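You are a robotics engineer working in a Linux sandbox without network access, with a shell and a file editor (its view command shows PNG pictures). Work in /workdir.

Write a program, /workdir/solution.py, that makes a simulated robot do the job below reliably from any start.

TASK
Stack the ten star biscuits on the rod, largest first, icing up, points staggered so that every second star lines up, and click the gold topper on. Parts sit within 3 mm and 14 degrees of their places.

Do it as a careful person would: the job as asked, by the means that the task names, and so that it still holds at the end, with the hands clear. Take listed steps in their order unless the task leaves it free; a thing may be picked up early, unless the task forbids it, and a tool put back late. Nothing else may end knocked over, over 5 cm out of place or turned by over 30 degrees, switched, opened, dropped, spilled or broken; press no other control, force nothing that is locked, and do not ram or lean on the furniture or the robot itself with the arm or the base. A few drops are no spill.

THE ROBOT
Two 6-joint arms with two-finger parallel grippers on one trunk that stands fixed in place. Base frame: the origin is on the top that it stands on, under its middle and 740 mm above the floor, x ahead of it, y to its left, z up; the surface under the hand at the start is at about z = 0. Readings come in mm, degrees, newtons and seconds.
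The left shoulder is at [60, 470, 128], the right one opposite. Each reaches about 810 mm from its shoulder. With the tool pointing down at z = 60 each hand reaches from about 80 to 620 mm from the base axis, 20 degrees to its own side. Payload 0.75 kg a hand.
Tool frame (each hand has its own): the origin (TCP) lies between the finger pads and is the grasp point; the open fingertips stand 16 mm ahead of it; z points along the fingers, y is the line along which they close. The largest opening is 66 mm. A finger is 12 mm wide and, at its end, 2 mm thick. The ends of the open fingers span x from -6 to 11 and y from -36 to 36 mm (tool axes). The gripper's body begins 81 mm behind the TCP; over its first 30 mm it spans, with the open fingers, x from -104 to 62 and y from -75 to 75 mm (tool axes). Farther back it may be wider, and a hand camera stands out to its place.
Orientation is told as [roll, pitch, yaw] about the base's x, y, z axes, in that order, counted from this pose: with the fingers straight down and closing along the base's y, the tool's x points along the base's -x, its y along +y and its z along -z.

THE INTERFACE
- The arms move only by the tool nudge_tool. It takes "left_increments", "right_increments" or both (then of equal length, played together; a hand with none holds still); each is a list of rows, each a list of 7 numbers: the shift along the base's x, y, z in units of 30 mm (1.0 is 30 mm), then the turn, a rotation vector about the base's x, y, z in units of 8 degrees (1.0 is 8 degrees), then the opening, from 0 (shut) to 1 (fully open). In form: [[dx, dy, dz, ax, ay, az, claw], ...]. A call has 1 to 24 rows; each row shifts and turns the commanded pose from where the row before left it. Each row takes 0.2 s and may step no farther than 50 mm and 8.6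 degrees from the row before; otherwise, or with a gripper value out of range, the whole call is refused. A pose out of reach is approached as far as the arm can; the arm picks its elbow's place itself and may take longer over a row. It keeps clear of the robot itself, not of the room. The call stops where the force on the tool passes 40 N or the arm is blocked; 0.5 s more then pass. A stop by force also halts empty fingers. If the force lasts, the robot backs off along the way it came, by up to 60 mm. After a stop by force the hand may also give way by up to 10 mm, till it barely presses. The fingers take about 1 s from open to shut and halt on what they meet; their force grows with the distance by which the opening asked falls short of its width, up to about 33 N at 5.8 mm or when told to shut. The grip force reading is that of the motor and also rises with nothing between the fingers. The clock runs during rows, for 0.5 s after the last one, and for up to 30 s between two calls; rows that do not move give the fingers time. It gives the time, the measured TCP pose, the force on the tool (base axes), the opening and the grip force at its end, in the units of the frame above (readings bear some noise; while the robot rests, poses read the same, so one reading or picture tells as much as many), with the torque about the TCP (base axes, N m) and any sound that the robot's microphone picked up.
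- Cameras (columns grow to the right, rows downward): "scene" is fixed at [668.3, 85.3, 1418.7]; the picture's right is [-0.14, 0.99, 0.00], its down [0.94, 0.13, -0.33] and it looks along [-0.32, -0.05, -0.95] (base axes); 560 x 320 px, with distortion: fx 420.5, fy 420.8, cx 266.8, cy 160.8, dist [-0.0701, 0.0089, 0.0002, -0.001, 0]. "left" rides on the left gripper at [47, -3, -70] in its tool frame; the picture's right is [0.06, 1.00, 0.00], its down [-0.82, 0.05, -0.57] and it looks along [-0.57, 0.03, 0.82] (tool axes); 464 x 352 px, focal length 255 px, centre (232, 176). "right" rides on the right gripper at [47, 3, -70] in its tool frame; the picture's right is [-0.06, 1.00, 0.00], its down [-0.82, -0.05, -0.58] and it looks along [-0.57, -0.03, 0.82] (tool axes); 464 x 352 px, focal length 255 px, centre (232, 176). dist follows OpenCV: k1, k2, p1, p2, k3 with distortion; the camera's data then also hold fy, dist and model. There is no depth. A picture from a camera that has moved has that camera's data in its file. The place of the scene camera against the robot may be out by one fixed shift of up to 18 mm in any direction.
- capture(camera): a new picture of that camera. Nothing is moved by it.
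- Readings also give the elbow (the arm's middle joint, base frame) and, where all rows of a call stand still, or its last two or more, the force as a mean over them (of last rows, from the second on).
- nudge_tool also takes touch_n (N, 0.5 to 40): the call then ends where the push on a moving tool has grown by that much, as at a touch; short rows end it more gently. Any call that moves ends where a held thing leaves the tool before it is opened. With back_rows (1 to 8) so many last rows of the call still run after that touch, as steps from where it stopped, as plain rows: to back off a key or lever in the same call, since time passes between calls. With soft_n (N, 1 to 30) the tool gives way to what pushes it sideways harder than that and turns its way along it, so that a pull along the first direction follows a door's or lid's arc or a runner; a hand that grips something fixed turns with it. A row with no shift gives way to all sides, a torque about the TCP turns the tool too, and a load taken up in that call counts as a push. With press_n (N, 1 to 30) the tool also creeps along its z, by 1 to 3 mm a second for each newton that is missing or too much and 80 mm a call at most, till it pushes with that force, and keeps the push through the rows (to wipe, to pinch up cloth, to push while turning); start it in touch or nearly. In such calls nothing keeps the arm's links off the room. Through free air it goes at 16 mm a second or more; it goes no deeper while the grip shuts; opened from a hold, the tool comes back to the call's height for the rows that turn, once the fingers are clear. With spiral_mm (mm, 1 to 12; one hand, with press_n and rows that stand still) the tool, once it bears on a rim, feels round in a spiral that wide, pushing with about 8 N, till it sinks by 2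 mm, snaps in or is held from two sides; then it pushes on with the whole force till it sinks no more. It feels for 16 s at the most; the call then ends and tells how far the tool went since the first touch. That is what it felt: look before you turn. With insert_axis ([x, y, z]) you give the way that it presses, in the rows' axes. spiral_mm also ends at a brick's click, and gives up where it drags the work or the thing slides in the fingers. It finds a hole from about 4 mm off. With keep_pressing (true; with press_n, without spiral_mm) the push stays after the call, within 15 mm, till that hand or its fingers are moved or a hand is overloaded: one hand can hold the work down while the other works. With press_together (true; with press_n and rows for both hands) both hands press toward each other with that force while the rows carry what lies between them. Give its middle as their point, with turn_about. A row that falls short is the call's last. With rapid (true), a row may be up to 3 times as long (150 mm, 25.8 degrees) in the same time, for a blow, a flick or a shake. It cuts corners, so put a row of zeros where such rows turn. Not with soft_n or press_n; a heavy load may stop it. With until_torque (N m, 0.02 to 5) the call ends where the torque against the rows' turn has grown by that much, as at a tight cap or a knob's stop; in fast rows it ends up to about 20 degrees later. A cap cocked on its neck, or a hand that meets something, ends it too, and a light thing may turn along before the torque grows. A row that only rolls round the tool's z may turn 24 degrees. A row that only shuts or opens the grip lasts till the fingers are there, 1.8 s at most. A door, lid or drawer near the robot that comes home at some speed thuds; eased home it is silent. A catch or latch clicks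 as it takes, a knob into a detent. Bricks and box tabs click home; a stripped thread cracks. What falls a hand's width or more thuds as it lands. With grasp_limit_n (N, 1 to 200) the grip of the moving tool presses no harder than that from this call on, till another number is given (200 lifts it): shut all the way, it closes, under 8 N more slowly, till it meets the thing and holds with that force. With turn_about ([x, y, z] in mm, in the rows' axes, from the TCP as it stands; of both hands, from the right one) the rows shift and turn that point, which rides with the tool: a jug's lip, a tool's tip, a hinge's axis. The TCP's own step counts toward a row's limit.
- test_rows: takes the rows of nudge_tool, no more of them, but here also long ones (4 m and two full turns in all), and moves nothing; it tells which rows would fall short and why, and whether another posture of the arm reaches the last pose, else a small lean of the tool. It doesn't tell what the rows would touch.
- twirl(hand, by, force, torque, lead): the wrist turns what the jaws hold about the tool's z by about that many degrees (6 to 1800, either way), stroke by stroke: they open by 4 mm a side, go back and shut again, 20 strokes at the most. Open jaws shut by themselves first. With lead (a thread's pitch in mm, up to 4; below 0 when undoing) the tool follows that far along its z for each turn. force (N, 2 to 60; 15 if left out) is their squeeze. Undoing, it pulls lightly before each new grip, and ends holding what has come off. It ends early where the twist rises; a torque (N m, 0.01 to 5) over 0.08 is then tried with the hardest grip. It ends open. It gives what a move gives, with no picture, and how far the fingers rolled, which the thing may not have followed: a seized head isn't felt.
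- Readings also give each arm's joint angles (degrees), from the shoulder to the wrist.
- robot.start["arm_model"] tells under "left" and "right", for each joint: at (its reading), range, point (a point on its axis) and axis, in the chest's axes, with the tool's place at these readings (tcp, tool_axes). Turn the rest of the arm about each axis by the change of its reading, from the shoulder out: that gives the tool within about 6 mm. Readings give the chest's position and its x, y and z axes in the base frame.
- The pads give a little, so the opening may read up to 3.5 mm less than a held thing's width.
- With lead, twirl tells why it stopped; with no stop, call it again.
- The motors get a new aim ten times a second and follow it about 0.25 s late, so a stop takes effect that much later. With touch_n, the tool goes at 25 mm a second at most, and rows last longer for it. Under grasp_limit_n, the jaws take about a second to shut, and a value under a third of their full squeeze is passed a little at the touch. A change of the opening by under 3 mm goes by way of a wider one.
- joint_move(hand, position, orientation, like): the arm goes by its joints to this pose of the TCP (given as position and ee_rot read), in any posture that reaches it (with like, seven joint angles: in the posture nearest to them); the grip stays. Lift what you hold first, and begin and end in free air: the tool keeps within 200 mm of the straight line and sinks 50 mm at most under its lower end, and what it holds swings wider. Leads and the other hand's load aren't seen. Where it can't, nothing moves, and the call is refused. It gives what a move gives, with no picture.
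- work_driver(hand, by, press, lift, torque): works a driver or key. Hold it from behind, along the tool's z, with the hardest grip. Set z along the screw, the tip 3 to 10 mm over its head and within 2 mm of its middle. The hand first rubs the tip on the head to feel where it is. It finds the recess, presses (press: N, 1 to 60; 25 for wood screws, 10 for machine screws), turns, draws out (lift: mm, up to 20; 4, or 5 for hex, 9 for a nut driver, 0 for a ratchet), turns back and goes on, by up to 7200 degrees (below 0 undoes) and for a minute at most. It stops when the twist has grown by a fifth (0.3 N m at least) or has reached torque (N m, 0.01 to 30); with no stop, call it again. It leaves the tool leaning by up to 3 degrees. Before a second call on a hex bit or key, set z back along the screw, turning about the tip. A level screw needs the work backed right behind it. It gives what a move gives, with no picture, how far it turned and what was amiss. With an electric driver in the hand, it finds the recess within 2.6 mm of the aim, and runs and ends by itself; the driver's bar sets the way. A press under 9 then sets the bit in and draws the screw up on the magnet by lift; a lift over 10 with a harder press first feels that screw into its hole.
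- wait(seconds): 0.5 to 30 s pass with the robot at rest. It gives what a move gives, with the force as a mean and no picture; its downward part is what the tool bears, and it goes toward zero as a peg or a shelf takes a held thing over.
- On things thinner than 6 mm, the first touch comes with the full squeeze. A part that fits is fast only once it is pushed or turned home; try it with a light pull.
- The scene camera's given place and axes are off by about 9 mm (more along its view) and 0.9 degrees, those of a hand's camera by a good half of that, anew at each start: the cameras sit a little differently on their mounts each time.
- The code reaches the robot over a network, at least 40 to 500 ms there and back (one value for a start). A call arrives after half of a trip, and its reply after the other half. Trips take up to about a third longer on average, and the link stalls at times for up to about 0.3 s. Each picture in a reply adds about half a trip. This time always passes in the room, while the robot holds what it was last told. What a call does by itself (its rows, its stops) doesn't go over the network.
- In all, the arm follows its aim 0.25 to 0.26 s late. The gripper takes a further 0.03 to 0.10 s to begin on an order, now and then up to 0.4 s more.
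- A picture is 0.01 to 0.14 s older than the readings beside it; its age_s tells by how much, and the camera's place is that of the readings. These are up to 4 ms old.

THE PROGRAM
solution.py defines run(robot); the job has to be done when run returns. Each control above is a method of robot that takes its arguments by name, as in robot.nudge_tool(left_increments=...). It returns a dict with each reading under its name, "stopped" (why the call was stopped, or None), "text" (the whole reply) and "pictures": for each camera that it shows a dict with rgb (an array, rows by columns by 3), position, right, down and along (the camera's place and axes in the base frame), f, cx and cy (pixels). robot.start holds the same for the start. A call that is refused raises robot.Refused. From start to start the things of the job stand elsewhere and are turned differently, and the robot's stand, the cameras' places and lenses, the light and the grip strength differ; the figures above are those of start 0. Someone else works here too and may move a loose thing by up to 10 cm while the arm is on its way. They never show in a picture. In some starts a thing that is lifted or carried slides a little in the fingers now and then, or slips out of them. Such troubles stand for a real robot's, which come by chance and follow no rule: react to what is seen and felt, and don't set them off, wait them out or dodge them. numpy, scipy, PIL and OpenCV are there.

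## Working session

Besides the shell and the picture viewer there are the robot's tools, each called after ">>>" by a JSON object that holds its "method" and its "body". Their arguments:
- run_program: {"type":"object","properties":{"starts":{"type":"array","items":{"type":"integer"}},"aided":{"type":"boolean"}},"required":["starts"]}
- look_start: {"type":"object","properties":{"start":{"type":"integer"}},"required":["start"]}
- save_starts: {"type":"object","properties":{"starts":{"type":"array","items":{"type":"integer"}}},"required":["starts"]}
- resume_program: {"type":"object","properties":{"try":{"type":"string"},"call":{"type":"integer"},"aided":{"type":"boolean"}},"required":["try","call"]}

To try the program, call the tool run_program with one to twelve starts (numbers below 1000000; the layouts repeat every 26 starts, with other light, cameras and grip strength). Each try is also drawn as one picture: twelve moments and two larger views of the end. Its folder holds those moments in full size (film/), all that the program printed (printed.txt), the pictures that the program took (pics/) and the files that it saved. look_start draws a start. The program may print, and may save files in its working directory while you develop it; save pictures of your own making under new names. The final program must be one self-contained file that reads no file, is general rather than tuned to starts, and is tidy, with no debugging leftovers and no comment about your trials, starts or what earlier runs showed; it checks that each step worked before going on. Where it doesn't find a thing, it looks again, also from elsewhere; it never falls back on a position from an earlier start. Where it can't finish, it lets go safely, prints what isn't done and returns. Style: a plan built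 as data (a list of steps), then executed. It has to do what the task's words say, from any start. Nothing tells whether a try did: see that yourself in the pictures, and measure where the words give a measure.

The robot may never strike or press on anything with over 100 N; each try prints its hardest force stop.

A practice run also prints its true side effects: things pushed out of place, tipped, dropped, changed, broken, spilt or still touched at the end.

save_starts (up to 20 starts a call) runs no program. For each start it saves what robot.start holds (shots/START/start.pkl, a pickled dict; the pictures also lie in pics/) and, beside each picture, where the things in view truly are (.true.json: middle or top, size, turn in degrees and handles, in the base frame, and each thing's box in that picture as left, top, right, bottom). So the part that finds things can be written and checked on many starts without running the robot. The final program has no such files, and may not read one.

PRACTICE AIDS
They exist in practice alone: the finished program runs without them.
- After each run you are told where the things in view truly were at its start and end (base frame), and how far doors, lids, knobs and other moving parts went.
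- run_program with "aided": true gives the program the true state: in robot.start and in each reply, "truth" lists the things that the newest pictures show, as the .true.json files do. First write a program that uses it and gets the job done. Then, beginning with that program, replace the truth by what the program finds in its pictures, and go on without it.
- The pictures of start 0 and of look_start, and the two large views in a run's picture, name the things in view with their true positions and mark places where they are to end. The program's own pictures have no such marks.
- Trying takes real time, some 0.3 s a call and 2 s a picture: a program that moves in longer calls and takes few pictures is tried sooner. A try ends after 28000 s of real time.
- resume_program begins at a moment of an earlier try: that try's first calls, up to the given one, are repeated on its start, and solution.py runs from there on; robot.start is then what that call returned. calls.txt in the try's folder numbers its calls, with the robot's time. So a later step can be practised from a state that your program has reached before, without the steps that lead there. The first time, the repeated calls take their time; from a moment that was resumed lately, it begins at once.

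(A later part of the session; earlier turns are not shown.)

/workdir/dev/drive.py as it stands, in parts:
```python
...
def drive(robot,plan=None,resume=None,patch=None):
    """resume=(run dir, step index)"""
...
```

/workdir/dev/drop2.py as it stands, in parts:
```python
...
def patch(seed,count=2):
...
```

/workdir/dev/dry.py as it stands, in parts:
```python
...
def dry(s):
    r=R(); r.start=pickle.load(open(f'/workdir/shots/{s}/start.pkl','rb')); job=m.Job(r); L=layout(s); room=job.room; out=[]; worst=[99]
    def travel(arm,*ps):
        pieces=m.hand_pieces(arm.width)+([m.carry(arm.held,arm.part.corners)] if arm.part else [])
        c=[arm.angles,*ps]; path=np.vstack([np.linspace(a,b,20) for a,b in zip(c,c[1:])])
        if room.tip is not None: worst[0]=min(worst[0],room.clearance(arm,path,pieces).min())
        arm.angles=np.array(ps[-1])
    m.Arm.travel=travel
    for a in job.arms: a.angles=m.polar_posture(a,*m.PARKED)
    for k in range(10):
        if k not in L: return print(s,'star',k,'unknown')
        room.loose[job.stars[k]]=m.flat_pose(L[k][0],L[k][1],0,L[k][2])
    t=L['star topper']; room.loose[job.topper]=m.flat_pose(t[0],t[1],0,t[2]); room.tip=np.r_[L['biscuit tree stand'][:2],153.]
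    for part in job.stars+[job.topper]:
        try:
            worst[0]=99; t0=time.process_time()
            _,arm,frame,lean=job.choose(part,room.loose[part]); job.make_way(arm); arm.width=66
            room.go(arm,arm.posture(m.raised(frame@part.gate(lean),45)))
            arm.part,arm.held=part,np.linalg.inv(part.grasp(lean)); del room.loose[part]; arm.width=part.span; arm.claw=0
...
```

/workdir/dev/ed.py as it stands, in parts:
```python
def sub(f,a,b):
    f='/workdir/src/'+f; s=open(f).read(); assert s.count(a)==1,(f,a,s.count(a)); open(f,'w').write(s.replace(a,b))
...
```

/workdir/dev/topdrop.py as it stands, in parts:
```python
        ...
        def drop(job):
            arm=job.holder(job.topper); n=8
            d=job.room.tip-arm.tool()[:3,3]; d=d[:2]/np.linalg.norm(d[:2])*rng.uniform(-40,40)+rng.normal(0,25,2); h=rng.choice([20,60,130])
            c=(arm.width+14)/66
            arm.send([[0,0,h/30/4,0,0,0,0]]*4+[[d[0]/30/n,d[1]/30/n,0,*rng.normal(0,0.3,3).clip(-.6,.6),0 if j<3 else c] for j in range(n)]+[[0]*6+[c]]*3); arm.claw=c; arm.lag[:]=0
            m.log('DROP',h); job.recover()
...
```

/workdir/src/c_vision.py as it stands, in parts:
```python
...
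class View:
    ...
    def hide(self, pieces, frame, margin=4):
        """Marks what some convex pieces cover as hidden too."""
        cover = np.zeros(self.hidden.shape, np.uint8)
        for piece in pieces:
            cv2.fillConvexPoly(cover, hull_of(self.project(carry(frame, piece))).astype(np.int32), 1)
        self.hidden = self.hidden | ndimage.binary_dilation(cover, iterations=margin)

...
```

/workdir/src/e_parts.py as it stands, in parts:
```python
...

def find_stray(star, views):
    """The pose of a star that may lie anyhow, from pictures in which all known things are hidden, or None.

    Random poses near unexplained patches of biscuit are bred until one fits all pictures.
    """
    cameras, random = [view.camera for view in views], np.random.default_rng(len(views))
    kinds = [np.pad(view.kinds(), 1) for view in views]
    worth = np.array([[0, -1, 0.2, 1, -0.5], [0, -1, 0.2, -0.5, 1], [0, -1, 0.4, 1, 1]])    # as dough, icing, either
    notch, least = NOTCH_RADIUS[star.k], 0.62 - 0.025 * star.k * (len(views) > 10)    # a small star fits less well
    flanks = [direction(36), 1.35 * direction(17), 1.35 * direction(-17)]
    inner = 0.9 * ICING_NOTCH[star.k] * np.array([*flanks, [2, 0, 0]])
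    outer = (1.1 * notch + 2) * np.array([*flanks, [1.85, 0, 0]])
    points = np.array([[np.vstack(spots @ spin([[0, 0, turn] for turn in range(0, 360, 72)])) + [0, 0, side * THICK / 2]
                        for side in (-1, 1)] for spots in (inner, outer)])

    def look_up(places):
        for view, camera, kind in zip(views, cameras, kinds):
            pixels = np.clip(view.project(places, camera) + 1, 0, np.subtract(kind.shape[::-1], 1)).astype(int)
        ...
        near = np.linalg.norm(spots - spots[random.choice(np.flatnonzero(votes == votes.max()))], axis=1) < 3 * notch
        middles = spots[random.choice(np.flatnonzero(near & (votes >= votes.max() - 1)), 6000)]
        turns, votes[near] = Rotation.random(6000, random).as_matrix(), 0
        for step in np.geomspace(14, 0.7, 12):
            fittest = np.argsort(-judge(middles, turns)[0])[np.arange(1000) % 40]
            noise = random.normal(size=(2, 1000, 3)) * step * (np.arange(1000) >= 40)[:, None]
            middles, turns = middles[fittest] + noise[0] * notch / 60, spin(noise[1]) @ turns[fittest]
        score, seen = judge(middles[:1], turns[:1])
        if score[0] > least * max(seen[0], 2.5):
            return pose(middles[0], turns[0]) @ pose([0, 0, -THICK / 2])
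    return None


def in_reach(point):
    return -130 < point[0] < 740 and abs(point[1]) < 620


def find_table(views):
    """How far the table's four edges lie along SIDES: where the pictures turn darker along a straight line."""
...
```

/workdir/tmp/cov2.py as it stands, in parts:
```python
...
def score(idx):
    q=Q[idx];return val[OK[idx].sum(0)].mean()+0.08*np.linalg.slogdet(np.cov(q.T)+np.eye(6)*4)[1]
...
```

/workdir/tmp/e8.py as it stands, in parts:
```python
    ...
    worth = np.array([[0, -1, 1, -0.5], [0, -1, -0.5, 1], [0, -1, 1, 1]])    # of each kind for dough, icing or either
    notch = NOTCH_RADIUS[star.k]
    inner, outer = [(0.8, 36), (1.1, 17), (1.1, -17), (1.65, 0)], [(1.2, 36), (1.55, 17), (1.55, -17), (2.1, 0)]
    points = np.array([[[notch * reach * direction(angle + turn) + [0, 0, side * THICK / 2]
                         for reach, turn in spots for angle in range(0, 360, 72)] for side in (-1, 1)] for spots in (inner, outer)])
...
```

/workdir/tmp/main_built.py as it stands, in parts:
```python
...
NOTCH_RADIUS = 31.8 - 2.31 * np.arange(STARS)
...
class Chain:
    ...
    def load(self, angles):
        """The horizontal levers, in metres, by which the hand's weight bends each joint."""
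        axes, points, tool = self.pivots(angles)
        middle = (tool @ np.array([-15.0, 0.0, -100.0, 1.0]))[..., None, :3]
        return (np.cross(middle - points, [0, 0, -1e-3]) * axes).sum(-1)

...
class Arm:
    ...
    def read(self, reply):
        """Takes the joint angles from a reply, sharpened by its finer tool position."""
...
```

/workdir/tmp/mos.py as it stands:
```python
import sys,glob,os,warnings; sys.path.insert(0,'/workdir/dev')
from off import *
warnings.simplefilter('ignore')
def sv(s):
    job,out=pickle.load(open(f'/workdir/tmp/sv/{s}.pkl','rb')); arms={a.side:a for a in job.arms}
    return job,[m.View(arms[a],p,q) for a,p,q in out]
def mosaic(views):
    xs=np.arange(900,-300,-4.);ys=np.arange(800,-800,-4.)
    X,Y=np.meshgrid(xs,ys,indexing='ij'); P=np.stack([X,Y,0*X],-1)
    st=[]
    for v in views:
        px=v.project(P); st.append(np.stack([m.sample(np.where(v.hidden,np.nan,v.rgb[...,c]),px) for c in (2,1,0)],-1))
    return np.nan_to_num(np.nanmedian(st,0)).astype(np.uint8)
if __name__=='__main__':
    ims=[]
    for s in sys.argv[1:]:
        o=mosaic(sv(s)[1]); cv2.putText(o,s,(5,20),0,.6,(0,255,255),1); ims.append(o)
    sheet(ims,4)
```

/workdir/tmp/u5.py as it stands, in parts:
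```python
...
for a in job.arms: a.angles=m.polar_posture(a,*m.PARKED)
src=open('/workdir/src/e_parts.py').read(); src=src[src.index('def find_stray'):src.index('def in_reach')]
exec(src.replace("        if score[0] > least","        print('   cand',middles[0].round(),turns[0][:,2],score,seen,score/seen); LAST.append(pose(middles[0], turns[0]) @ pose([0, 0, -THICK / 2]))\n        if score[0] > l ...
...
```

```bash
cd /workdir && python - <<'E'
s=open('dev/dry.py').read()
s=s.replace("    for k in range(10):\n        if k not in L","""    far={0:770,1:722,2:722,3:722,4:720,5:674,6:734,7:782,8:778,9:722,10:782,11:778,12:674,13:774,14:778,15:780,16:774,17:778,18:726,19:674,20:774,21:774,22:678,23:778,24:722,25:674}[s%26]
    room.table=np.array([far,540,855-far,540.])
    for k in range(10):\n        if k not in L""")
open('dev/dry.py','w').write(s)
E
(timeout 500 python dev/dry.py 5 12 13 14 15 0 1 2 3 4 6 7 8 > tmp/d1.txt 2>&1 &  timeout 500 python dev/dry.py 19 21 22 23 25 16 9 10 11 17 18 20 24 > tmp/d2.txt 2>&1; wait); cat tmp/d1.txt tmp/d2.txt
```

```text
5 r27(gap 5)(cost 5) r30 l30 r24 l30 r18 l18 r18 l18 r18 r0
12 r27(gap -5)(cost 5) r30 l30 r24 l36 r12 l18 l18 l18 r18 l8
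13 r27(cost 5) r30 l30 r24 r30 r18 r24 r18 l18 r18 l16
14 r27(cost 4) r30 l30 l30 l30 r18 l24 r18 l18 l36 l8
15 r27 l30 l24 r30 l30(gap 7) r18 l18 r18 l18 l18 l8
0 r27(cost 5) r30 l30 r24 l24 r18 r18 r18 l18 r18 l16
1 r27(cost 4) r30 l30 r30 l30 r24 l18 r12 l18 l18 l24
2 r27(cost 4) r30(gap 4) l30 l24 l30 l30 l18 r18 r18 l18 l8
3 r27(cost 4) l30 l24 r30 l18 r18 l18 r18 r18 r18 r8
4 r27(cost 4) r30 l24 r30 l24(gap 2) r12 l18 r12 l18 l18 r8
6 r27(gap -4) l30 l30 l30 l30 r18 r18 r24 l12 r24(gap 8) l8
7 r27 r42 l30 r30 l24 l18 l18 r24 l18 r24 l24
8 r27(cost 4) r30 l30 r24 l30 r24 r18 r12 l30 r24 r8
19 r27 l24 l30 l30 l30 l18 l18 r24(gap 6) l18 r18 l8
21 star 9 unknown
22 r27(gap -4)(cost 4) r30 l30 r24 l30 r18 l18 r18 l18 r12 l8
23 r27(cost 5) r30 l36 r24 l30 r18 r24 r18 l24 r18 l24
25 r27(gap 2) l30 l24 l30 l18(gap 0) l18 l18 r12 r18 r18 l8
16 r27(cost 4) r30 l30 r24 l30 r12 l18 r18 r18 r18 l16
9 r27(gap 4) l30 l24 r24 l30 r18 r18 r18 l18 l30 l8
10 r27(cost 4) r30 l30 r24 l30 r30 r18 r18 l18 r18 r8
11 r27 l30 l30 r30 l24 r18 l18 l18 l18 r18 l8
17 r27(cost 4) l30 l30 r24 r24 r18 l24 r18 r18 r18 l16
18 r27(cost 4) r30 l30 r24 l36(gap 5) r18 l18 r12 l18 r18 r0
20 r27(cost 5) r30 l30 r24 l30 r12 r30 r18 l18 r18 r8
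24 r27(cost 4) r30 l30 r24 l30 l24 r18 l18 l18 r18 l8
```

```bash
cd /workdir && cat > tmp/fp.py <<'E'
import sys,time; sys.path.insert(0,'/workdir/tmp')
from mos import *
src=open('/workdir/src/e_parts.py').read(); src=src[src.index('def find_stray'):src.index('def in_reach')]
exec(src.replace("        if score[0] > least","        LAST.append((round(float(score[0]/max(seen[0],2.5)),2),middles[0].round().tolist(),round(float(turns[0][2,2]),2)))\n        if score[0] > least"),m.__dict__); m.LAST=[]
for s in sys.argv[1:]:
    job,views=sv(s); job.room.table=m.find_table(views); out=[]
    hid=[v.hidden.copy() for v in views]
    t=time.process_time()
    for v in views: job.room.hide(v)
    t=(time.process_time()-t)/24
    for k in (3,9):
        m.LAST.clear(); m.find_stray(job.stars[k],views[k%2::2]); out.append(max(m.LAST,default=None))
    k=int(s)%4+6; f=job.room.loose.pop(job.stars[k])
    for v,h in zip(views,hid): v.hidden=h; job.room.hide(v)
    m.LAST.clear(); m.find_stray(job.stars[k],views[::2])
    print(s,'%.2f'%t,'false',out,'true',k,f[:2,3].round(),m.LAST[-1:],flush=True)
E
(timeout 250 python tmp/fp.py 114 115 116 117 118 119 120 121 122 123 141 142 > tmp/d1.txt 2>&1 & sed 's/^    room.table=.*//' dev/dry.py > dev/dry0.py; timeout 250 python dev/dry0.py 12 6 22 2 4 25 7 20 14 > tmp/d2.txt 2>&1;  timeout 150 python tmp/fp.py 124 125 126 127 128 129 130 131 >> tmp/d2.txt; wait); cat tmp/d1.txt tmp/d2.txt
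```

```text
114 0.09 false [None, None] true 8 [381.  93.] [(0.87, [381.0, 94.0, 7.0], 1.0)]
115 0.08 false [None, None] true 9 [ 458. -272.] [(0.8, [458.0, -270.0, 7.0], 1.0)]
116 0.08 false [None, None] true 6 [426.  33.] [(0.78, [427.0, 33.0, 7.0], 1.0)]
117 0.10 false [None, None] true 7 [ 420. -281.] [(0.86, [420.0, -279.0, 8.0], 1.0)]
118 0.08 false [None, None] true 8 [296. 388.] [(0.78, [296.0, 389.0, 7.0], 1.0)]
119 0.09 false [None, None] true 9 [499.  68.] [(0.8, [500.0, 67.0, 8.0], 0.99)]
120 0.09 false [None, None] true 6 [414. 111.] [(0.87, [415.0, 112.0, 7.0], 1.0)]
121 0.08 false [None, None] true 7 [ 492. -423.] [(0.91, [492.0, -422.0, 8.0], 1.0)]
122 0.08 false [None, None] true 8 [380. 159.] [(0.81, [380.0, 159.0, 7.0], 1.0)]
123 0.09 false [None, None] true 9 [ 290. -261.] [(0.85, [290.0, -261.0, 8.0], 0.99)]
141 0.09 false [None, None] true 7 [  73. -148.] [(0.72, [71.0, -151.0, 14.0], 0.91)]
142 0.09 false [None, None] true 8 [457. 229.] [(0.79, [457.0, 229.0, 7.0], 1.0)]
12 r27(gap -5)(cost 5) r30 l30 r24 l36 r12 l18 l18 l18 r18 l8
6 r27(gap -4) l30 l30 l30 l30 r18 r18 r24 l12 r24(gap 8) l8
22 r27(gap -4)(cost 4) r30 l30 r24 l30 r18 l18 r18 l18 r12 l8
2 r27(cost 4) r30(gap 4) l30 l24 l30 l30 l18 r18 r18 l18 l8
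4 r27(cost 4) r30 l24 r30 l24(gap 2) r12 l18 r12 l18 l18 r8
25 r27(gap 2) l30 l24 l30 l18(gap 0) l18 l18 r12 r18 r18 l8
7 r27 r42 l30 r30 l24 l18 l18 r24 l18 r24 l24
20 r27(cost 5) r30 l30 r24 l30 r12 r30 r18 l18 r18 r8
14 r27(cost 4) r30 l30 l30 l30 r18 l24 r18 l18 l36 l8
124 0.07 false [None, None] true 6 [573.  -3.] [(0.92, [572.0, -4.0, 7.0], 1.0)]
125 0.07 false [None, None] true 7 [ 384. -391.] [(0.86, [383.0, -390.0, 8.0], 1.0)]
126 0.07 false [None, None] true 8 [232. 181.] [(0.88, [230.0, 180.0, 8.0], 1.0)]
127 0.07 false [None, None] true 9 [ 406. -198.] [(0.84, [408.0, -197.0, 8.0], 1.0)]
128 0.07 false [None, None] true 6 [406.  43.] [(0.9, [406.0, 44.0, 7.0], 1.0)]
129 0.07 false [None, None] true 7 [ 233. -263.] [(0.7, [233.0, -263.0, 7.0], 1.0)]
130 0.06 false [None, None] true 8 [411. -44.] [(0.82, [412.0, -43.0, 7.0], 1.0)]
131 0.07 false [None, None] true 9 [347. 238.] [(0.81, [347.0, 237.0, 8.0], 0.99)]
```

```bash
cd /workdir && python - <<'E'
import sys; sys.path.insert(0,'dev')
from ed import *
sub('e_parts.py','''    notch, least = NOTCH_RADIUS[star.k], 0.62 - 0.025 * star.k * (len(views) > 10)    # a small star fits less well
''','''    notch = NOTCH_RADIUS[star.k]
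    least = 0.65 if len(views) < 12 else 0.5 - 0.018 * star.k    # a small star fits less well
''')
E
rm dev/dry0.py; bash dev/final.sh; cp solution.py tmp/final_063.py; rm -rf tmp/src_063; cp -r src tmp/src_063
cat > solution.py <<'E'
import sys; sys.path.insert(0,'/workdir/dev'); import drive, drop, pickle
import numpy as np
def run(robot):
    p=np.array(robot.start['left_position']); q=np.array(pickle.load(open('/workdir/shots/168/start.pkl','rb'))['left_position'])
    seed=int(abs(p).sum()*10); rng=np.random.default_rng(seed)
    ks=[8] if np.abs(p-q).max()<2 else [int(rng.integers(1,6)),int(rng.integers(6,8)),int(rng.integers(8,10))]
    drive.drive(robot,patch=drop.patch(ks,seed))
E
```

```text
2167 solution.py
0
```

>>> {"method": "run_program", "body": {"starts": [168,151,152,153,155,156,157,161,164,149], "aided": true}}

```text
start 168: the program ran to its end; ended at 785 s after 555 calls; force stops 0; side effects: none; picture: runs/064_start168/film.png
truly, at the start (base frame, mm): biscuit tree stand middle [196.0, -40.0, 77.0], turned -96.0 degrees; iced star biscuit middle [108.0, -319.0, 6.0], turned -19.0 degrees; iced star biscuit middle [189.0, 143.0, 6.0], turned 100.0 degrees; iced star biscuit middle [367.0, 387.0, 6.0], turned -167.0 degrees; iced star biscuit middle [288.0, -203.0, 6.0], turned 77.0 degrees; iced star biscuit middle [189.0, 354.0, 6.0], turned -172.0 degrees; iced star biscuit middle [292.0, -375.0, 6.0], turned -143.0 degrees; iced star biscuit middle [431.0, 28.0, 6.0], turned -148.0 degrees; iced star biscuit middle [348.0, -83.0, 6.0], turned 62.0 degrees; iced star biscuit middle [461.0, 230.0, 6.0], turned 27.0 degrees; iced star biscuit middle [434.0, -116.0, 6.0], turned -130.0 degrees; star topper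 middle [85.0, 157.0, 23.0], turned -125.0 degrees
truly, at the end (base frame, mm): biscuit tree stand middle [196.0, -40.0, 77.0], turned -96.0 degrees; iced star biscuit middle [196.0, -45.0, 28.0], turned -174.0 degrees; iced star biscuit middle [193.0, -44.0, 40.0], turned 150.0 degrees; iced star biscuit middle [196.0, -44.0, 52.0], turned -174.0 degrees; iced star biscuit middle [192.0, -39.0, 64.0], turned 78.0 degrees; iced star biscuit middle [200.0, -41.0, 76.0], turned -103.0 degrees; iced star biscuit middle [196.0, -36.0, 88.0], turned 5.0 degrees; iced star biscuit middle [196.0, -43.0, 100.0], turned -175.0 degrees; iced star biscuit middle [193.0, -39.0, 112.0], turned 77.0 degrees; iced star biscuit middle [194.0, -38.0, 124.0], turned 42.0 degrees; iced star biscuit middle [197.0, -39.0, 136.0], turned -66.0 degrees; star topper middle [196.0, -40.0, 166.0], turned -76.0 degrees
205 star 4 is not where it was
428 star 9 is not in the hand as it was
430 star 9 is not in the hand as it was

start 151: the program ran to its end; ended at 1090 s after 668 calls; force stops 0; side effects: none; picture: runs/064_start151/film.png
truly, at the start (base frame, mm): biscuit tree stand middle [302.0, -60.0, 77.0], turned -93.0 degrees; iced star biscuit middle [588.0, -368.0, 6.0], turned -133.0 degrees; iced star biscuit middle [295.0, 146.0, 6.0], turned 111.0 degrees; iced star biscuit middle [545.0, 198.0, 6.0], turned 52.0 degrees; iced star biscuit middle [217.0, -266.0, 6.0], turned 61.0 degrees; iced star biscuit middle [123.0, 343.0, 6.0], turned -22.0 degrees; iced star biscuit middle [440.0, -190.0, 6.0], turned 21.0 degrees; iced star biscuit middle [427.0, 157.0, 6.0], turned 90.0 degrees; iced star biscuit middle [393.0, -389.0, 6.0], turned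 -153.0 degrees; iced star biscuit middle [253.0, 280.0, 6.0], turned -93.0 degrees; iced star biscuit middle [472.0, 24.0, 6.0], turned 32.0 degrees; star topper middle [95.0, 10.0, 23.0], turned -134.0 degrees
truly, at the end (base frame, mm): biscuit tree stand middle [302.0, -60.0, 77.0], turned -93.0 degrees; iced star biscuit middle [300.0, -55.0, 28.0], turned 9.0 degrees; iced star biscuit middle [297.0, -63.0, 40.0], turned 117.0 degrees; iced star biscuit middle [301.0, -55.0, 52.0], turned 9.0 degrees; iced star biscuit middle [304.0, -56.0, 64.0], turned -27.0 degrees; iced star biscuit middle [300.0, -63.0, 76.0], turned 153.0 degrees; iced star biscuit middle [303.0, -58.0, 88.0], turned -28.0 degrees; iced star biscuit middle [299.0, -60.0, 100.0], turned 80.0 degrees; iced star biscuit middle [302.0, -63.0, 112.0], turned -172.0 degrees; iced star biscuit middle [302.0, -58.0, 124.0], turned 9.0 degrees; iced star biscuit middle [300.0, -59.0, 136.0], turned 45.0 degrees; star topper middle [302.0, -60.0, 166.0], turned -119.0 degrees; separator plate middle [180.0, 800.0, 24.0], turned -90.0 degrees
241 star 5 is not where it was
300 star 6 is not in the hand as it was
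302 star 6 is not in the hand as it was
381 star 8 is not where it was
417 star 8 is not in the hand as it was
419 star 8 is not in the hand as it was

start 152: the program ran to its end; ended at 990 s after 612 calls; force stops 0; side effects: none; picture: runs/064_start152/film.png
truly, at the start (base frame, mm): biscuit tree stand middle [174.0, 16.0, 77.0], turned -79.0 degrees; iced star biscuit middle [90.0, -309.0, 6.0], turned 102.0 degrees; iced star biscuit middle [70.0, 186.0, 6.0], turned 160.0 degrees; iced star biscuit middle [364.0, 354.0, 6.0], turned -92.0 degrees; iced star biscuit middle [446.0, -218.0, 6.0], turned 178.0 degrees; iced star biscuit middle [158.0, 321.0, 6.0], turned -109.0 degrees; iced star biscuit middle [223.0, -180.0, 6.0], turned 65.0 degrees; iced star biscuit middle [475.0, 199.0, 6.0], turned -12.0 degrees; iced star biscuit middle [409.0, -114.0, 6.0], turned 156.0 degrees; iced star biscuit middle [232.0, 178.0, 6.0], turned -36.0 degrees; iced star biscuit middle [301.0, -280.0, 6.0], turned 74.0 degrees; star topper middle [297.0, 99.0, 23.0], turned -174.0 degrees
truly, at the end (base frame, mm): biscuit tree stand middle [173.0, 15.0, 77.0], turned -79.0 degrees; iced star biscuit middle [170.0, 20.0, 28.0], turned 28.0 degrees; iced star biscuit middle [169.0, 11.0, 40.0], turned 136.0 degrees; iced star biscuit middle [177.0, 13.0, 52.0], turned -114.0 degrees; iced star biscuit middle [175.0, 11.0, 64.0], turned -150.0 degrees; iced star biscuit middle [175.0, 18.0, 76.0], turned -42.0 degrees; iced star biscuit middle [169.0, 17.0, 88.0], turned 66.0 degrees; iced star biscuit middle [175.0, 14.0, 100.0], turned -114.0 degrees; iced star biscuit middle [174.0, 13.0, 112.0], turned -150.0 degrees; iced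 star biscuit middle [175.0, 17.0, 124.0], turned -42.0 degrees; iced star biscuit middle [172.0, 14.0, 136.0], turned 138.0 degrees; star topper middle [173.0, 15.0, 166.0], turned 104.0 degrees
258 star 5 is not in the hand as it was
260 star 5 is not in the hand as it was
297 star 5 was not the right way up
390 star 7 is not in the hand as it was
392 star 7 is not in the hand as it was
485 star 9 is not in the hand as it was

start 153: the program ran to its end; ended at 922 s after 604 calls; force stops 0; side effects: none; picture: runs/064_start153/film.png
truly, at the start (base frame, mm): biscuit tree stand middle [254.0, -110.0, 77.0], turned 106.0 degrees; iced star biscuit middle [274.0, -430.0, 6.0], turned -131.0 degrees; iced star biscuit middle [346.0, 93.0, 6.0], turned 131.0 degrees; iced star biscuit middle [594.0, 33.0, 6.0], turned 42.0 degrees; iced star biscuit middle [519.0, -341.0, 6.0], turned 152.0 degrees; iced star biscuit middle [182.0, 280.0, 6.0], turned -129.0 degrees; iced star biscuit middle [212.0, -260.0, 6.0], turned -79.0 degrees; iced star biscuit middle [606.0, -129.0, 6.0], turned 162.0 degrees; iced star biscuit middle [367.0, -286.0, 6.0], turned -64.0 degrees; iced star biscuit middle [454.0, 240.0, 6.0], turned -76.0 degrees; iced star biscuit middle [403.0, -200.0, 6.0], turned 35.0 degrees; star topper middle [390.0, 250.0, 23.0], turned -39.0 degrees
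truly, at the end (base frame, mm): biscuit tree stand middle [254.0, -111.0, 77.0], turned 106.0 degrees; iced star biscuit middle [255.0, -107.0, 28.0], turned -16.0 degrees; iced star biscuit middle [252.0, -106.0, 40.0], turned 21.0 degrees; iced star biscuit middle [255.0, -106.0, 52.0], turned -15.0 degrees; iced star biscuit middle [253.0, -115.0, 64.0], turned 165.0 degrees; iced star biscuit middle [256.0, -108.0, 76.0], turned -13.0 degrees; iced star biscuit middle [254.0, -115.0, 88.0], turned 167.0 degrees; iced star biscuit middle [256.0, -114.0, 100.0], turned -157.0 degrees; iced star biscuit middle [256.0, -110.0, 112.0], turned -50.0 degrees; iced star biscuit middle [255.0, -110.0, 124.0], turned -14.0 degrees; iced star biscuit middle [253.0, -109.0, 136.0], turned 22.0 degrees; star topper middle [254.0, -111.0, 166.0], turned -75.0 degrees; separator plate middle [180.0, 800.0, 24.0], turned -90.0 degrees
119 star 2 is not in the hand as it was
121 star 2 is not in the hand as it was
339 star 7 is not where it was
392 star 8 is not in the hand as it was
394 star 8 is not in the hand as it was
453 star 9 is not in the hand as it was

start 155: the program ran to its end; ended at 506 s after 330 calls; force stops 0; side effects: none; picture: runs/064_start155/film.png
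truly, at the start (base frame, mm): biscuit tree stand middle [165.0, 78.0, 77.0], turned -95.0 degrees; iced star biscuit middle [34.0, -299.0, 6.0], turned 101.0 degrees; iced star biscuit middle [172.0, 261.0, 6.0], turned -30.0 degrees; iced star biscuit middle [376.0, 371.0, 6.0], turned -84.0 degrees; iced star biscuit middle [297.0, -123.0, 6.0], turned -143.0 degrees; iced star biscuit middle [204.0, 504.0, 6.0], turned -160.0 degrees; iced star biscuit middle [106.0, -165.0, 6.0], turned 107.0 degrees; iced star biscuit middle [414.0, 254.0, 6.0], turned 19.0 degrees; iced star biscuit middle [241.0, -265.0, 6.0], turned -158.0 degrees; iced star biscuit middle [449.0, -67.0, 6.0], turned -126.0 degrees; iced star biscuit middle [324.0, 53.0, 6.0], turned 24.0 degrees; star topper middle [298.0, 160.0, 23.0], turned -141.0 degrees
truly, at the end (base frame, mm): biscuit tree stand middle [163.0, 78.0, 77.0], turned -92.0 degrees; iced star biscuit middle [168.0, 77.0, 28.0], turned -99.0 degrees; iced star biscuit middle [162.0, 83.0, 40.0], turned 3.0 degrees; iced star biscuit middle [166.0, 77.0, 52.0], turned -102.0 degrees; iced star biscuit middle [165.0, 75.0, 64.0], turned -138.0 degrees; iced star biscuit middle [180.0, 416.0, 6.0], turned -166.0 degrees; iced star biscuit middle [106.0, -165.0, 6.0], turned 107.0 degrees; iced star biscuit middle [414.0, 254.0, 6.0], turned 19.0 degrees; iced star biscuit middle [241.0, -265.0, 6.0], turned -158.0 degrees; iced star biscuit middle [449.0, -67.0, 6.0], turned -126.0 degrees; iced star biscuit middle [324.0, 53.0, 6.0], turned 24.0 degrees; star topper middle [298.0, 160.0, 23.0], turned -141.0 degrees
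132 star 2 is not in the hand as it was
134 star 2 is not in the hand as it was
294 star 5 is not where it was
298 no arm reaches star 5
300 no arm reaches star 5
304 star 5 did not lie flat and free
gave up at stack [4] Trouble('no arm reaches star 5')

start 156: the program ran to its end; ended at 1056 s after 590 calls; force stops 0; side effects: none; picture: runs/064_start156/film.png
truly, at the start (base frame, mm): biscuit tree stand middle [200.0, -87.0, 77.0], turned -86.0 degrees; iced star biscuit middle [484.0, -401.0, 6.0], turned 91.0 degrees; iced star biscuit middle [317.0, 77.0, 6.0], turned 42.0 degrees; iced star biscuit middle [341.0, 425.0, 6.0], turned -68.0 degrees; iced star biscuit middle [461.0, -251.0, 6.0], turned 82.0 degrees; iced star biscuit middle [315.0, 236.0, 6.0], turned -167.0 degrees; iced star biscuit middle [342.0, -280.0, 6.0], turned 93.0 degrees; iced star biscuit middle [522.0, -59.0, 6.0], turned 62.0 degrees; iced star biscuit middle [344.0, -176.0, 6.0], turned 177.0 degrees; iced star biscuit middle [419.0, -45.0, 6.0], turned -62.0 degrees; iced star biscuit middle [458.0, -142.0, 6.0], turned 166.0 degrees; star topper middle [305.0, -42.0, 23.0], turned 88.0 degrees
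truly, at the end (base frame, mm): biscuit tree stand middle [200.0, -90.0, 77.0], turned -85.0 degrees; iced star biscuit middle [197.0, -94.0, 28.0], turned 133.0 degrees; iced star biscuit middle [199.0, -85.0, 40.0], turned 25.0 degrees; iced star biscuit middle [202.0, -94.0, 52.0], turned -154.0 degrees; iced star biscuit middle [197.0, -90.0, 64.0], turned 97.0 degrees; iced star biscuit middle [202.0, -92.0, 76.0], turned -154.0 degrees; iced star biscuit middle [197.0, -90.0, 88.0], turned 99.0 degrees; iced star biscuit middle [199.0, -92.0, 100.0], turned 135.0 degrees; iced star biscuit middle [200.0, -92.0, 112.0], turned 171.0 degrees; iced star biscuit middle [199.0, -91.0, 124.0], turned 135.0 degrees; iced star biscuit middle [200.0, -92.0, 136.0], turned 171.0 degrees; star topper middle [200.0, -90.0, 166.0], turned -106.0 degrees; separator plate middle [180.0, 800.0, 24.0], turned -90.0 degrees
180 star 3 is not in the hand as it was
182 star 3 is not in the hand as it was
398 star 8 is not in the hand as it was
400 star 8 is not in the hand as it was
454 star 9 is not in the hand as it was
456 star 9 is not in the hand as it was

start 157: the program ran to its end; ended at 1099 s after 741 calls; force stops 0; side effects: none; picture: runs/064_start157/film.png
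truly, at the start (base frame, mm): biscuit tree stand middle [263.0, 5.0, 77.0], turned 15.0 degrees; iced star biscuit middle [304.0, -345.0, 6.0], turned 157.0 degrees; iced star biscuit middle [212.0, 190.0, 6.0], turned -32.0 degrees; iced star biscuit middle [488.0, 380.0, 6.0], turned 16.0 degrees; iced star biscuit middle [490.0, -117.0, 6.0], turned 128.0 degrees; iced star biscuit middle [289.0, 383.0, 6.0], turned -109.0 degrees; iced star biscuit middle [101.0, -31.0, 6.0], turned 10.0 degrees; iced star biscuit middle [447.0, 87.0, 6.0], turned 127.0 degrees; iced star biscuit middle [170.0, -178.0, 6.0], turned 68.0 degrees; iced star biscuit middle [430.0, 272.0, 6.0], turned -100.0 degrees; iced star biscuit middle [344.0, 244.0, 6.0], turned 4.0 degrees; star topper middle [-30.0, 93.0, 23.0], turned -89.0 degrees; star disc middle [320.0, -862.0, 21.0], turned -90.0 degrees
truly, at the end (base frame, mm): biscuit tree stand middle [260.0, -4.0, 77.0], turned 15.0 degrees; iced star biscuit middle [265.0, -8.0, 28.0], turned -132.0 degrees; iced star biscuit middle [262.0, 0.0, 40.0], turned -23.0 degrees; iced star biscuit middle [259.0, 1.0, 52.0], turned 13.0 degrees; iced star biscuit middle [256.0, -6.0, 64.0], turned 120.0 degrees; iced star biscuit middle [259.0, -1.0, 76.0], turned 13.0 degrees; iced star biscuit middle [261.0, -1.0, 88.0], turned -23.0 degrees; iced star biscuit middle [259.0, -7.0, 100.0], turned 157.0 degrees; iced star biscuit middle [258.0, -2.0, 112.0], turned 49.0 degrees; iced star biscuit middle [261.0, -6.0, 124.0], turned -132.0 degrees; iced star biscuit middle [261.0, -2.0, 136.0], turned -23.0 degrees; star topper middle [260.0, -4.0, 166.0], turned -60.0 degrees; chilled dough roll middle [150.0, -825.0, 39.0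], turned -90.0 degrees
102 star 1 sticks on the rod
289 star 5 is not in the hand as it was
291 star 5 is not in the hand as it was
327 star 5 was not the right way up
448 star 8 is not in the hand as it was
450 star 8 is not in the hand as it was

start 161: the program ran to its end; ended at 987 s after 636 calls; force stops 0; side effects: none; picture: runs/064_start161/film.png
truly, at the start (base frame, mm): biscuit tree stand middle [198.0, -62.0, 77.0], turned -96.0 degrees; iced star biscuit middle [238.0, -452.0, 6.0], turned -41.0 degrees; iced star biscuit middle [180.0, 109.0, 6.0], turned 123.0 degrees; iced star biscuit middle [250.0, 403.0, 6.0], turned 71.0 degrees; iced star biscuit middle [510.0, -118.0, 6.0], turned 151.0 degrees; iced star biscuit middle [55.0, 270.0, 6.0], turned 42.0 degrees; iced star biscuit middle [370.0, -141.0, 6.0], turned 149.0 degrees; iced star biscuit middle [451.0, 68.0, 6.0], turned 48.0 degrees; iced star biscuit middle [438.0, -290.0, 6.0], turned -116.0 degrees; iced star biscuit middle [326.0, 232.0, 6.0], turned 26.0 degrees; iced star biscuit middle [319.0, 66.0, 6.0], turned -96.0 degrees; star topper middle [194.0, -271.0, 23.0], turned 97.0 degrees
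truly, at the end (base frame, mm): biscuit tree stand middle [198.0, -65.0, 77.0], turned -97.0 degrees; iced star biscuit middle [203.0, -69.0, 28.0], turned -131.0 degrees; iced star biscuit middle [194.0, -68.0, 40.0], turned 122.0 degrees; iced star biscuit middle [193.0, -65.0, 52.0], turned 86.0 degrees; iced star biscuit middle [199.0, -69.0, 64.0], turned -166.0 degrees; iced star biscuit middle [201.0, -68.0, 76.0], turned -130.0 degrees; iced star biscuit middle [199.0, -69.0, 88.0], turned -166.0 degrees; iced star biscuit middle [195.0, -65.0, 100.0], turned 86.0 degrees; iced star biscuit middle [200.0, -65.0, 112.0], turned -94.0 degrees; iced star biscuit middle [198.0, -62.0, 124.0], turned 14.0 degrees; iced star biscuit middle [199.0, -66.0, 136.0], turned -166.0 degrees; star topper middle [198.0, -65.0, 166.0], turned 74.0 degrees
156 the left arm was stopped: stopped in row
158 star 3 is not in the hand as it was
167 star 3 is not where it was
185 star 3 is not in the hand as it was
187 star 3 is not in the hand as it was
225 star 3 was not the right way up

start 164: the program ran to its end; ended at 1213 s after 820 calls; force stops 0; side effects: none; picture: runs/064_start164/film.png
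truly, at the start (base frame, mm): biscuit tree stand middle [328.0, -113.0, 77.0], turned 163.0 degrees; iced star biscuit middle [107.0, -118.0, 6.0], turned 0.0 degrees; iced star biscuit middle [335.0, 56.0, 6.0], turned -87.0 degrees; iced star biscuit middle [471.0, 122.0, 6.0], turned -158.0 degrees; iced star biscuit middle [520.0, -310.0, 6.0], turned -32.0 degrees; iced star biscuit middle [161.0, 260.0, 6.0], turned -127.0 degrees; iced star biscuit middle [178.0, -342.0, 6.0], turned 80.0 degrees; iced star biscuit middle [523.0, -122.0, 6.0], turned -40.0 degrees; iced star biscuit middle [310.0, -317.0, 6.0], turned 129.0 degrees; iced star biscuit middle [348.0, 290.0, 6.0], turned 52.0 degrees; iced star biscuit middle [487.0, 12.0, 6.0], turned 15.0 degrees; star topper middle [190.0, 93.0, 23.0], turned -56.0 degrees
truly, at the end (base frame, mm): biscuit tree stand middle [322.0, -105.0, 77.0], turned 169.0 degrees; iced star biscuit middle [317.0, -103.0, 28.0], turned 74.0 degrees; iced star biscuit middle [322.0, -110.0, 40.0], turned -176.0 degrees; iced star biscuit middle [325.0, -109.0, 52.0], turned -148.0 degrees; iced star biscuit middle [319.0, -101.0, 64.0], turned 35.0 degrees; iced star biscuit middle [319.0, -108.0, 76.0], turned 143.0 degrees; iced star biscuit middle [325.0, -102.0, 88.0], turned -37.0 degrees; iced star biscuit middle [323.0, -101.0, 100.0], turned -3.0 degrees; iced star biscuit middle [322.0, -107.0, 112.0], turned 177.0 degrees; iced star biscuit middle [320.0, -103.0, 124.0], turned 69.0 degrees; iced star biscuit middle [321.0, -103.0, 136.0], turned 32.0 degrees; star topper middle [322.0, -105.0, 166.0], turned -120.0 degrees; separator plate middle [180.0, 800.0, 24.0], turned -90.0 degrees
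126 star 2 is not in the hand as it was
128 star 2 is not in the hand as it was
140 star 2 did not lie flat and free
223 star 3 sticks on the rod
328 star 3 does not go onto the rod
339 star 3 has to be gripped anew

start 149: the program ran to its end; ended at 1043 s after 701 calls; force stops 0; side effects: none; picture: runs/064_start149/film.png
truly, at the start (base frame, mm): biscuit tree stand middle [269.0, 73.0, 77.0], turned 84.0 degrees; iced star biscuit middle [34.0, -227.0, 6.0], turned -98.0 degrees; iced star biscuit middle [285.0, 259.0, 6.0], turned 54.0 degrees; iced star biscuit middle [464.0, 170.0, 6.0], turned -103.0 degrees; iced star biscuit middle [379.0, -106.0, 6.0], turned 53.0 degrees; iced star biscuit middle [275.0, 416.0, 6.0], turned 163.0 degrees; iced star biscuit middle [229.0, -121.0, 6.0], turned -68.0 degrees; iced star biscuit middle [447.0, 28.0, 6.0], turned -123.0 degrees; iced star biscuit middle [134.0, -349.0, 6.0], turned -36.0 degrees; iced star biscuit middle [400.0, 415.0, 6.0], turned 175.0 degrees; iced star biscuit middle [294.0, -257.0, 6.0], turned -29.0 degrees; star topper middle [429.0, 306.0, 23.0], turned 81.0 degrees
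truly, at the end (base frame, mm): biscuit tree stand middle [267.0, 59.0, 77.0], turned 77.0 degrees; iced star biscuit middle [272.0, 61.0, 28.0], turned -67.0 degrees; iced star biscuit middle [263.0, 57.0, 40.0], turned 114.0 degrees; iced star biscuit middle [270.0, 55.0, 52.0], turned -138.0 degrees; iced star biscuit middle [265.0, 62.0, 64.0], turned 42.0 degrees; iced star biscuit middle [270.0, 56.0, 76.0], turned -138.0 degrees; iced star biscuit middle [270.0, 58.0, 88.0], turned -102.0 degrees; iced star biscuit middle [270.0, 60.0, 100.0], turned -63.0 degrees; iced star biscuit middle [265.0, 58.0, 112.0], turned 117.0 degrees; iced star biscuit middle [266.0, 57.0, 124.0], turned 153.0 degrees; iced star biscuit middle [269.0, 60.0, 136.0], turned -28.0 degrees; star topper middle [267.0, 59.0, 166.0], turned 120.0 degrees
103 star 1 sticks on the rod
181 the left arm was stopped: stopped in row
183 star 2 is not in the hand as it was
247 star 3 is not in the hand as it was
249 star 3 is not in the hand as it was
437 star 7 is not in the hand as it was
```

```bash
cd /workdir; cp tmp/final_063.py solution.py; cat tmp/rec.py | head -30; tail -40 runs/064_start155/log.txt | cut -c1-170; sed -n '/^class Chain/,$p' src/a_geometry.py; for s in 168 151 152 153 156 157 161 164 149; do echo $s $(cut -d' ' -f2- runs/064_start$s/printed.txt | sed 's/is not in the hand as it was/H/; s/did not lie flat and free/SHOVE/; s/was not the right way up/FLIP/; s/is not where it was/MOVED/; s/star //' | tr '\n' ';'); done
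```

```text
"""short story of the troubles of a run"""
import sys; sys.path.insert(0,'/workdir/dev')
from tr import *
for d in sorted(glob.glob(f'runs/{sys.argv[1]}*')):
    T=truths(d); print(d); k=0; last=None; cnt=0
    for l in open(d+'/log.txt'):
        if l[0]!='[': continue
        n=int(l[1:l.index(']')])
        if '=== step' in l: k=int(l.split('[')[-1][:-2]) if 'stack' in l else 'top'
        if any(w in l for w in ('TROUBLE','SHOVED','BUG','DROP')) or ('stray' in l and 'None' not in l):
            key=l.split(']',1)[1][:14]; cnt=cnt+1 if key==last else 0; last=key
            if cnt<2: print('   ',re.sub(' +',' ',l[:100].strip().replace('array','').replace('TROUBLE ','').replace('[ ','['))[:70],'|',*next((T[i][k][[0,1,2,4]].round().astype(int) for i in range(n,min(n+12,len(T))) if k in T[i]),''))
[276]  glide z=139.4 err [-0.2  0.7 -1.3  0.2  0.3  0.1] F [-0.7 -2.1  5.5]
[277]   locate star 4 [159.9  75.5 117.4   0.5  -0.1 -47.6] 0.87 in hand [ 15.7   0.  -21.4   0.    2.2   0.4] w 52.3
[278]  glide z=110.5 err [-0.   1.  -2.6  0.2  0.1  0.1] F [-1.2 -1.7  5.9]
[279]   locate star 4 [160.7  74.9  87.1   0.1  -0.  -48. ] 0.89 in hand [ 16.   -0.  -21.5  -0.2   2.2   0.2] w 52.3
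[280]  glide z=83.1 err [ 0.   0.7 -2.3  0.4  0.4 -0.1] F [ 0.5 -1.9  5.3]
[281]   locate star 4 [160.   75.4  60.2   0.7   0.2 -47.9] 0.89 in hand [ 15.4  -0.  -21.2  -0.2   2.4   0.2] w 52.3
[282]  plunge 0.0 err [ 0.6  1.  -0.4  0.3  0.5 -0.1] F [-1.  -3.8  7.2]
[283]  grip 65.6 -> 65.8 0.1
[284]  glide z=93.4 err [-3.2  1.  -1.   0.2  0.5 -0.3] F [-1.   0.  -9.3]
[285]  glide z=133.2 err [ 0.5 -1.   1.7 -0.  -0.4 -0.1] F [ 0.8  0.2 -8.7]
[286]   locate star 4 [159.3  75.3  56.9   0.1  -0.3 -47.9] 0.88 in hand [ 34.9  -3.  -78.9  -0.4   1.6   0.5] w 65.9
[286] === step 5 stack [4]
[286] choose star 5 left [ 202.32  505.4     0.      0.      0.   -142.23] lean 18 cost 18.4
[292]   locate star 5 [ 202.4  503.1    1.9    0.2   -0.4 -142.2] 1.00 in hand [ 10.8   1.7 -78.1   0.7  -3.9  -0. ] w 65.9
[293]  glide z=45.8 err [-2.1 -0.1 -1.6 -0.2 -0.2 -0.2] F [0.9 0.6 6.4]
[294]   locate star 5 [ 198.4  499.1    1.9    0.     0.  -142.2] 0.00 in hand [ 33.6  -2.4 -36.8  -1.2 -10.5   0.3] w 60.9
[294] TROUBLE star 5 is not where it was
[295]  glide z=60.2 err [-1.7  0.2  1.6  0.3  0.2  0.2] F [ 2.2 -0.7 -8.8]
[296]  glide z=105.6 err [-2.8  0.4  1.   0.   0.5  0.2] F [ 2.4 -0.8 -9.6]
[298] TROUBLE no arm reaches star 5
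[300] TROUBLE no arm reaches star 5
[304]   stray star 5 2 (array([178., 418.,   8.]), 2)
[304] SHOVED star 5 [178. 418.   2.]
[304] TROUBLE star 5 did not lie flat and free
[306] TROUBLE no arm reaches star 5
[308] TROUBLE no arm reaches star 5
[312]   stray star 5 2 (array([178., 418.,   9.]), 2)
[312] SHOVED star 5 [178. 418.   3.]
[312] TROUBLE star 5 did not lie flat and free
[314] TROUBLE no arm reaches star 5
[316] TROUBLE no arm reaches star 5
[320]   stray star 5 2 (array([178., 418.,   8.]), 3)
[320] SHOVED star 5 [178. 418.   2.]
[320] TROUBLE star 5 did not lie flat and free
[322] TROUBLE no arm reaches star 5
[324] TROUBLE no arm reaches star 5
[328]   stray star 5 2 (array([178., 418.,   8.]), 3)
[328] SHOVED star 5 [178. 419.   2.]
[328] TROUBLE star 5 did not lie flat and free
[330] TROUBLE no arm reaches star 5
class Chain:
    """One arm's six joints as the motors see them."""

    def __init__(self, model, chest):
        self.zero = np.array(model["at"])[JOINTS]
        self.limits = np.array(model["range"])[JOINTS]
        self.points = np.array(model["point"])[JOINTS] + chest
        axes = np.array(model["axis"])[JOINTS]
        self.axes = axes / np.linalg.norm(axes, axis=1)[:, None]
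        self.cross = np.array([np.cross(np.eye(3), axis) for axis in self.axes])
        self.tool = pose(np.array(model["tcp"]) + chest,
                         Rotation.from_matrix(np.array(model["tool_axes"]).T).as_matrix())
        self.shoulder = self.points[1]
        self.upper = np.linalg.norm(self.points[2] - self.points[1])
        self.fore = np.linalg.norm(self.points[4] - self.points[2])
        self.wrist = carry(np.linalg.inv(self.tool), self.points[4])
        self.sense = np.sign(self.axes[0, 2])

    def links(self, angles):
        """How each link has moved from the model's posture; angles may be a stack of postures."""
        change = np.radians(np.asarray(angles) - self.zero)[..., None, None]
        turns = np.eye(3) + np.sin(change) * self.cross + (1 - np.cos(change)) * (self.cross @ self.cross)
        moves = np.zeros(turns.shape[:-2] + (4, 4))
        moves[..., :3, :3] = turns
        moves[..., :3, 3] = self.points - (turns @ self.points[..., None])[..., 0]
        moves[..., 3, 3] = 1
        for joint in range(1, 6):
            moves[..., joint, :, :] = moves[..., joint - 1, :, :] @ moves[..., joint, :, :]
        return moves

    def forward(self, angles):
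        return self.links(angles)[..., 5, :, :] @ self.tool

    def pivots(self, angles):
        """Each joint's axis and a point on it, and the tool's pose."""
        moves = self.links(angles)
        axes = (moves[..., :3, :3] @ self.axes[..., None])[..., 0]
        points = (moves[..., :3, :3] @ self.points[..., None])[..., 0] + moves[..., :3, 3]
        return axes, points, moves[..., 5, :, :] @ self.tool

    def jacobian(self, angles):
        axes, points, tool = self.pivots(angles)
        return np.vstack([np.radians(np.cross(axes, tool[:3, 3] - points)).T, axes.T])

    def load(self, angles):
        """The horizontal levers, in metres, by which the hand's weight bends each joint."""
        axes, points, tool = self.pivots(angles)
        middle = (tool @ np.array([-15.0, 0.0, -100.0, 1.0]))[..., None, :3]
        return (np.cross(middle - points, [0, 0, -1e-3]) * axes).sum(-1)

    def refine(self, goal, angles):
        for _ in range(8):
            change = np.linalg.lstsq(self.jacobian(angles), difference(goal, self.forward(angles)), rcond=1e-4)[0]
            angles = angles + change * min(1.0, 15 / (np.abs(change).max() + 1e-9))
            if np.abs(change).max() < 1e-3:
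                break
        return angles

    def bends(self, wrist):
        """Azimuth, the upper arm's elevation and the elbow's bend that put the wrist there."""
        reach = wrist - self.shoulder
        span = np.linalg.norm(reach)
        elbow = np.arccos((span ** 2 - self.upper ** 2 - self.fore ** 2) / (2 * self.upper * self.fore))
        rise = np.arcsin(reach[2] / span) + np.arcsin(self.fore * np.sin(elbow) / span)
        return np.array([self.sense * bearing(reach), -np.degrees(rise), np.degrees(elbow)])

    def inverse(self, goal):
        """The elbow-up posture for a tool pose, or None where there is none with room to spare."""
        wrist = carry(goal, self.wrist)
        span = np.linalg.norm(wrist - self.shoulder)
        if not 130 < span < self.upper + self.fore - 8:
            return None
        angles = np.r_[self.zero[:3] + wrap(self.bends(wrist) - self.bends(self.points[4])), 0, 0, 0]
        axes, _, tool = self.pivots(angles)
        basis = np.array([axes[3], axes[4], np.cross(axes[3], axes[4])])
        rest = Rotation.from_matrix(basis @ goal[:3, :3] @ tool[:3, :3].T @ basis.T)
        angles[3:] = rest.as_euler("XYX", degrees=True) * [1, 1, np.sign(axes[5] @ axes[3])]
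        angles = self.refine(goal, angles)
        inside = (angles > self.limits[:, 0] + 6) & (angles < self.limits[:, 1] - 6)
        return angles if inside.all() and angles[4] > 10 and abs(angles[3]) < 100 else None
168 4 MOVED;9 H;9 H;
151 5 MOVED;6 H;6 H;8 MOVED;8 H;8 H;
152 5 H;5 H;5 FLIP;7 H;7 H;9 H;
153 2 H;2 H;7 MOVED;8 H;8 H;9 H;
156 3 H;3 H;8 H;8 H;9 H;9 H;
157 1 sticks on the rod;5 H;5 H;5 FLIP;8 H;8 H;
161 the left arm was stopped: stopped in row;3 H;3 MOVED;3 H;3 H;3 FLIP;
164 2 H;2 H;2 SHOVE;3 sticks on the rod;3 does not go onto the rod;3 has to be gripped anew;
149 1 sticks on the rod;the left arm was stopped: stopped in row;2 H;3 H;3 H;7 H;
```

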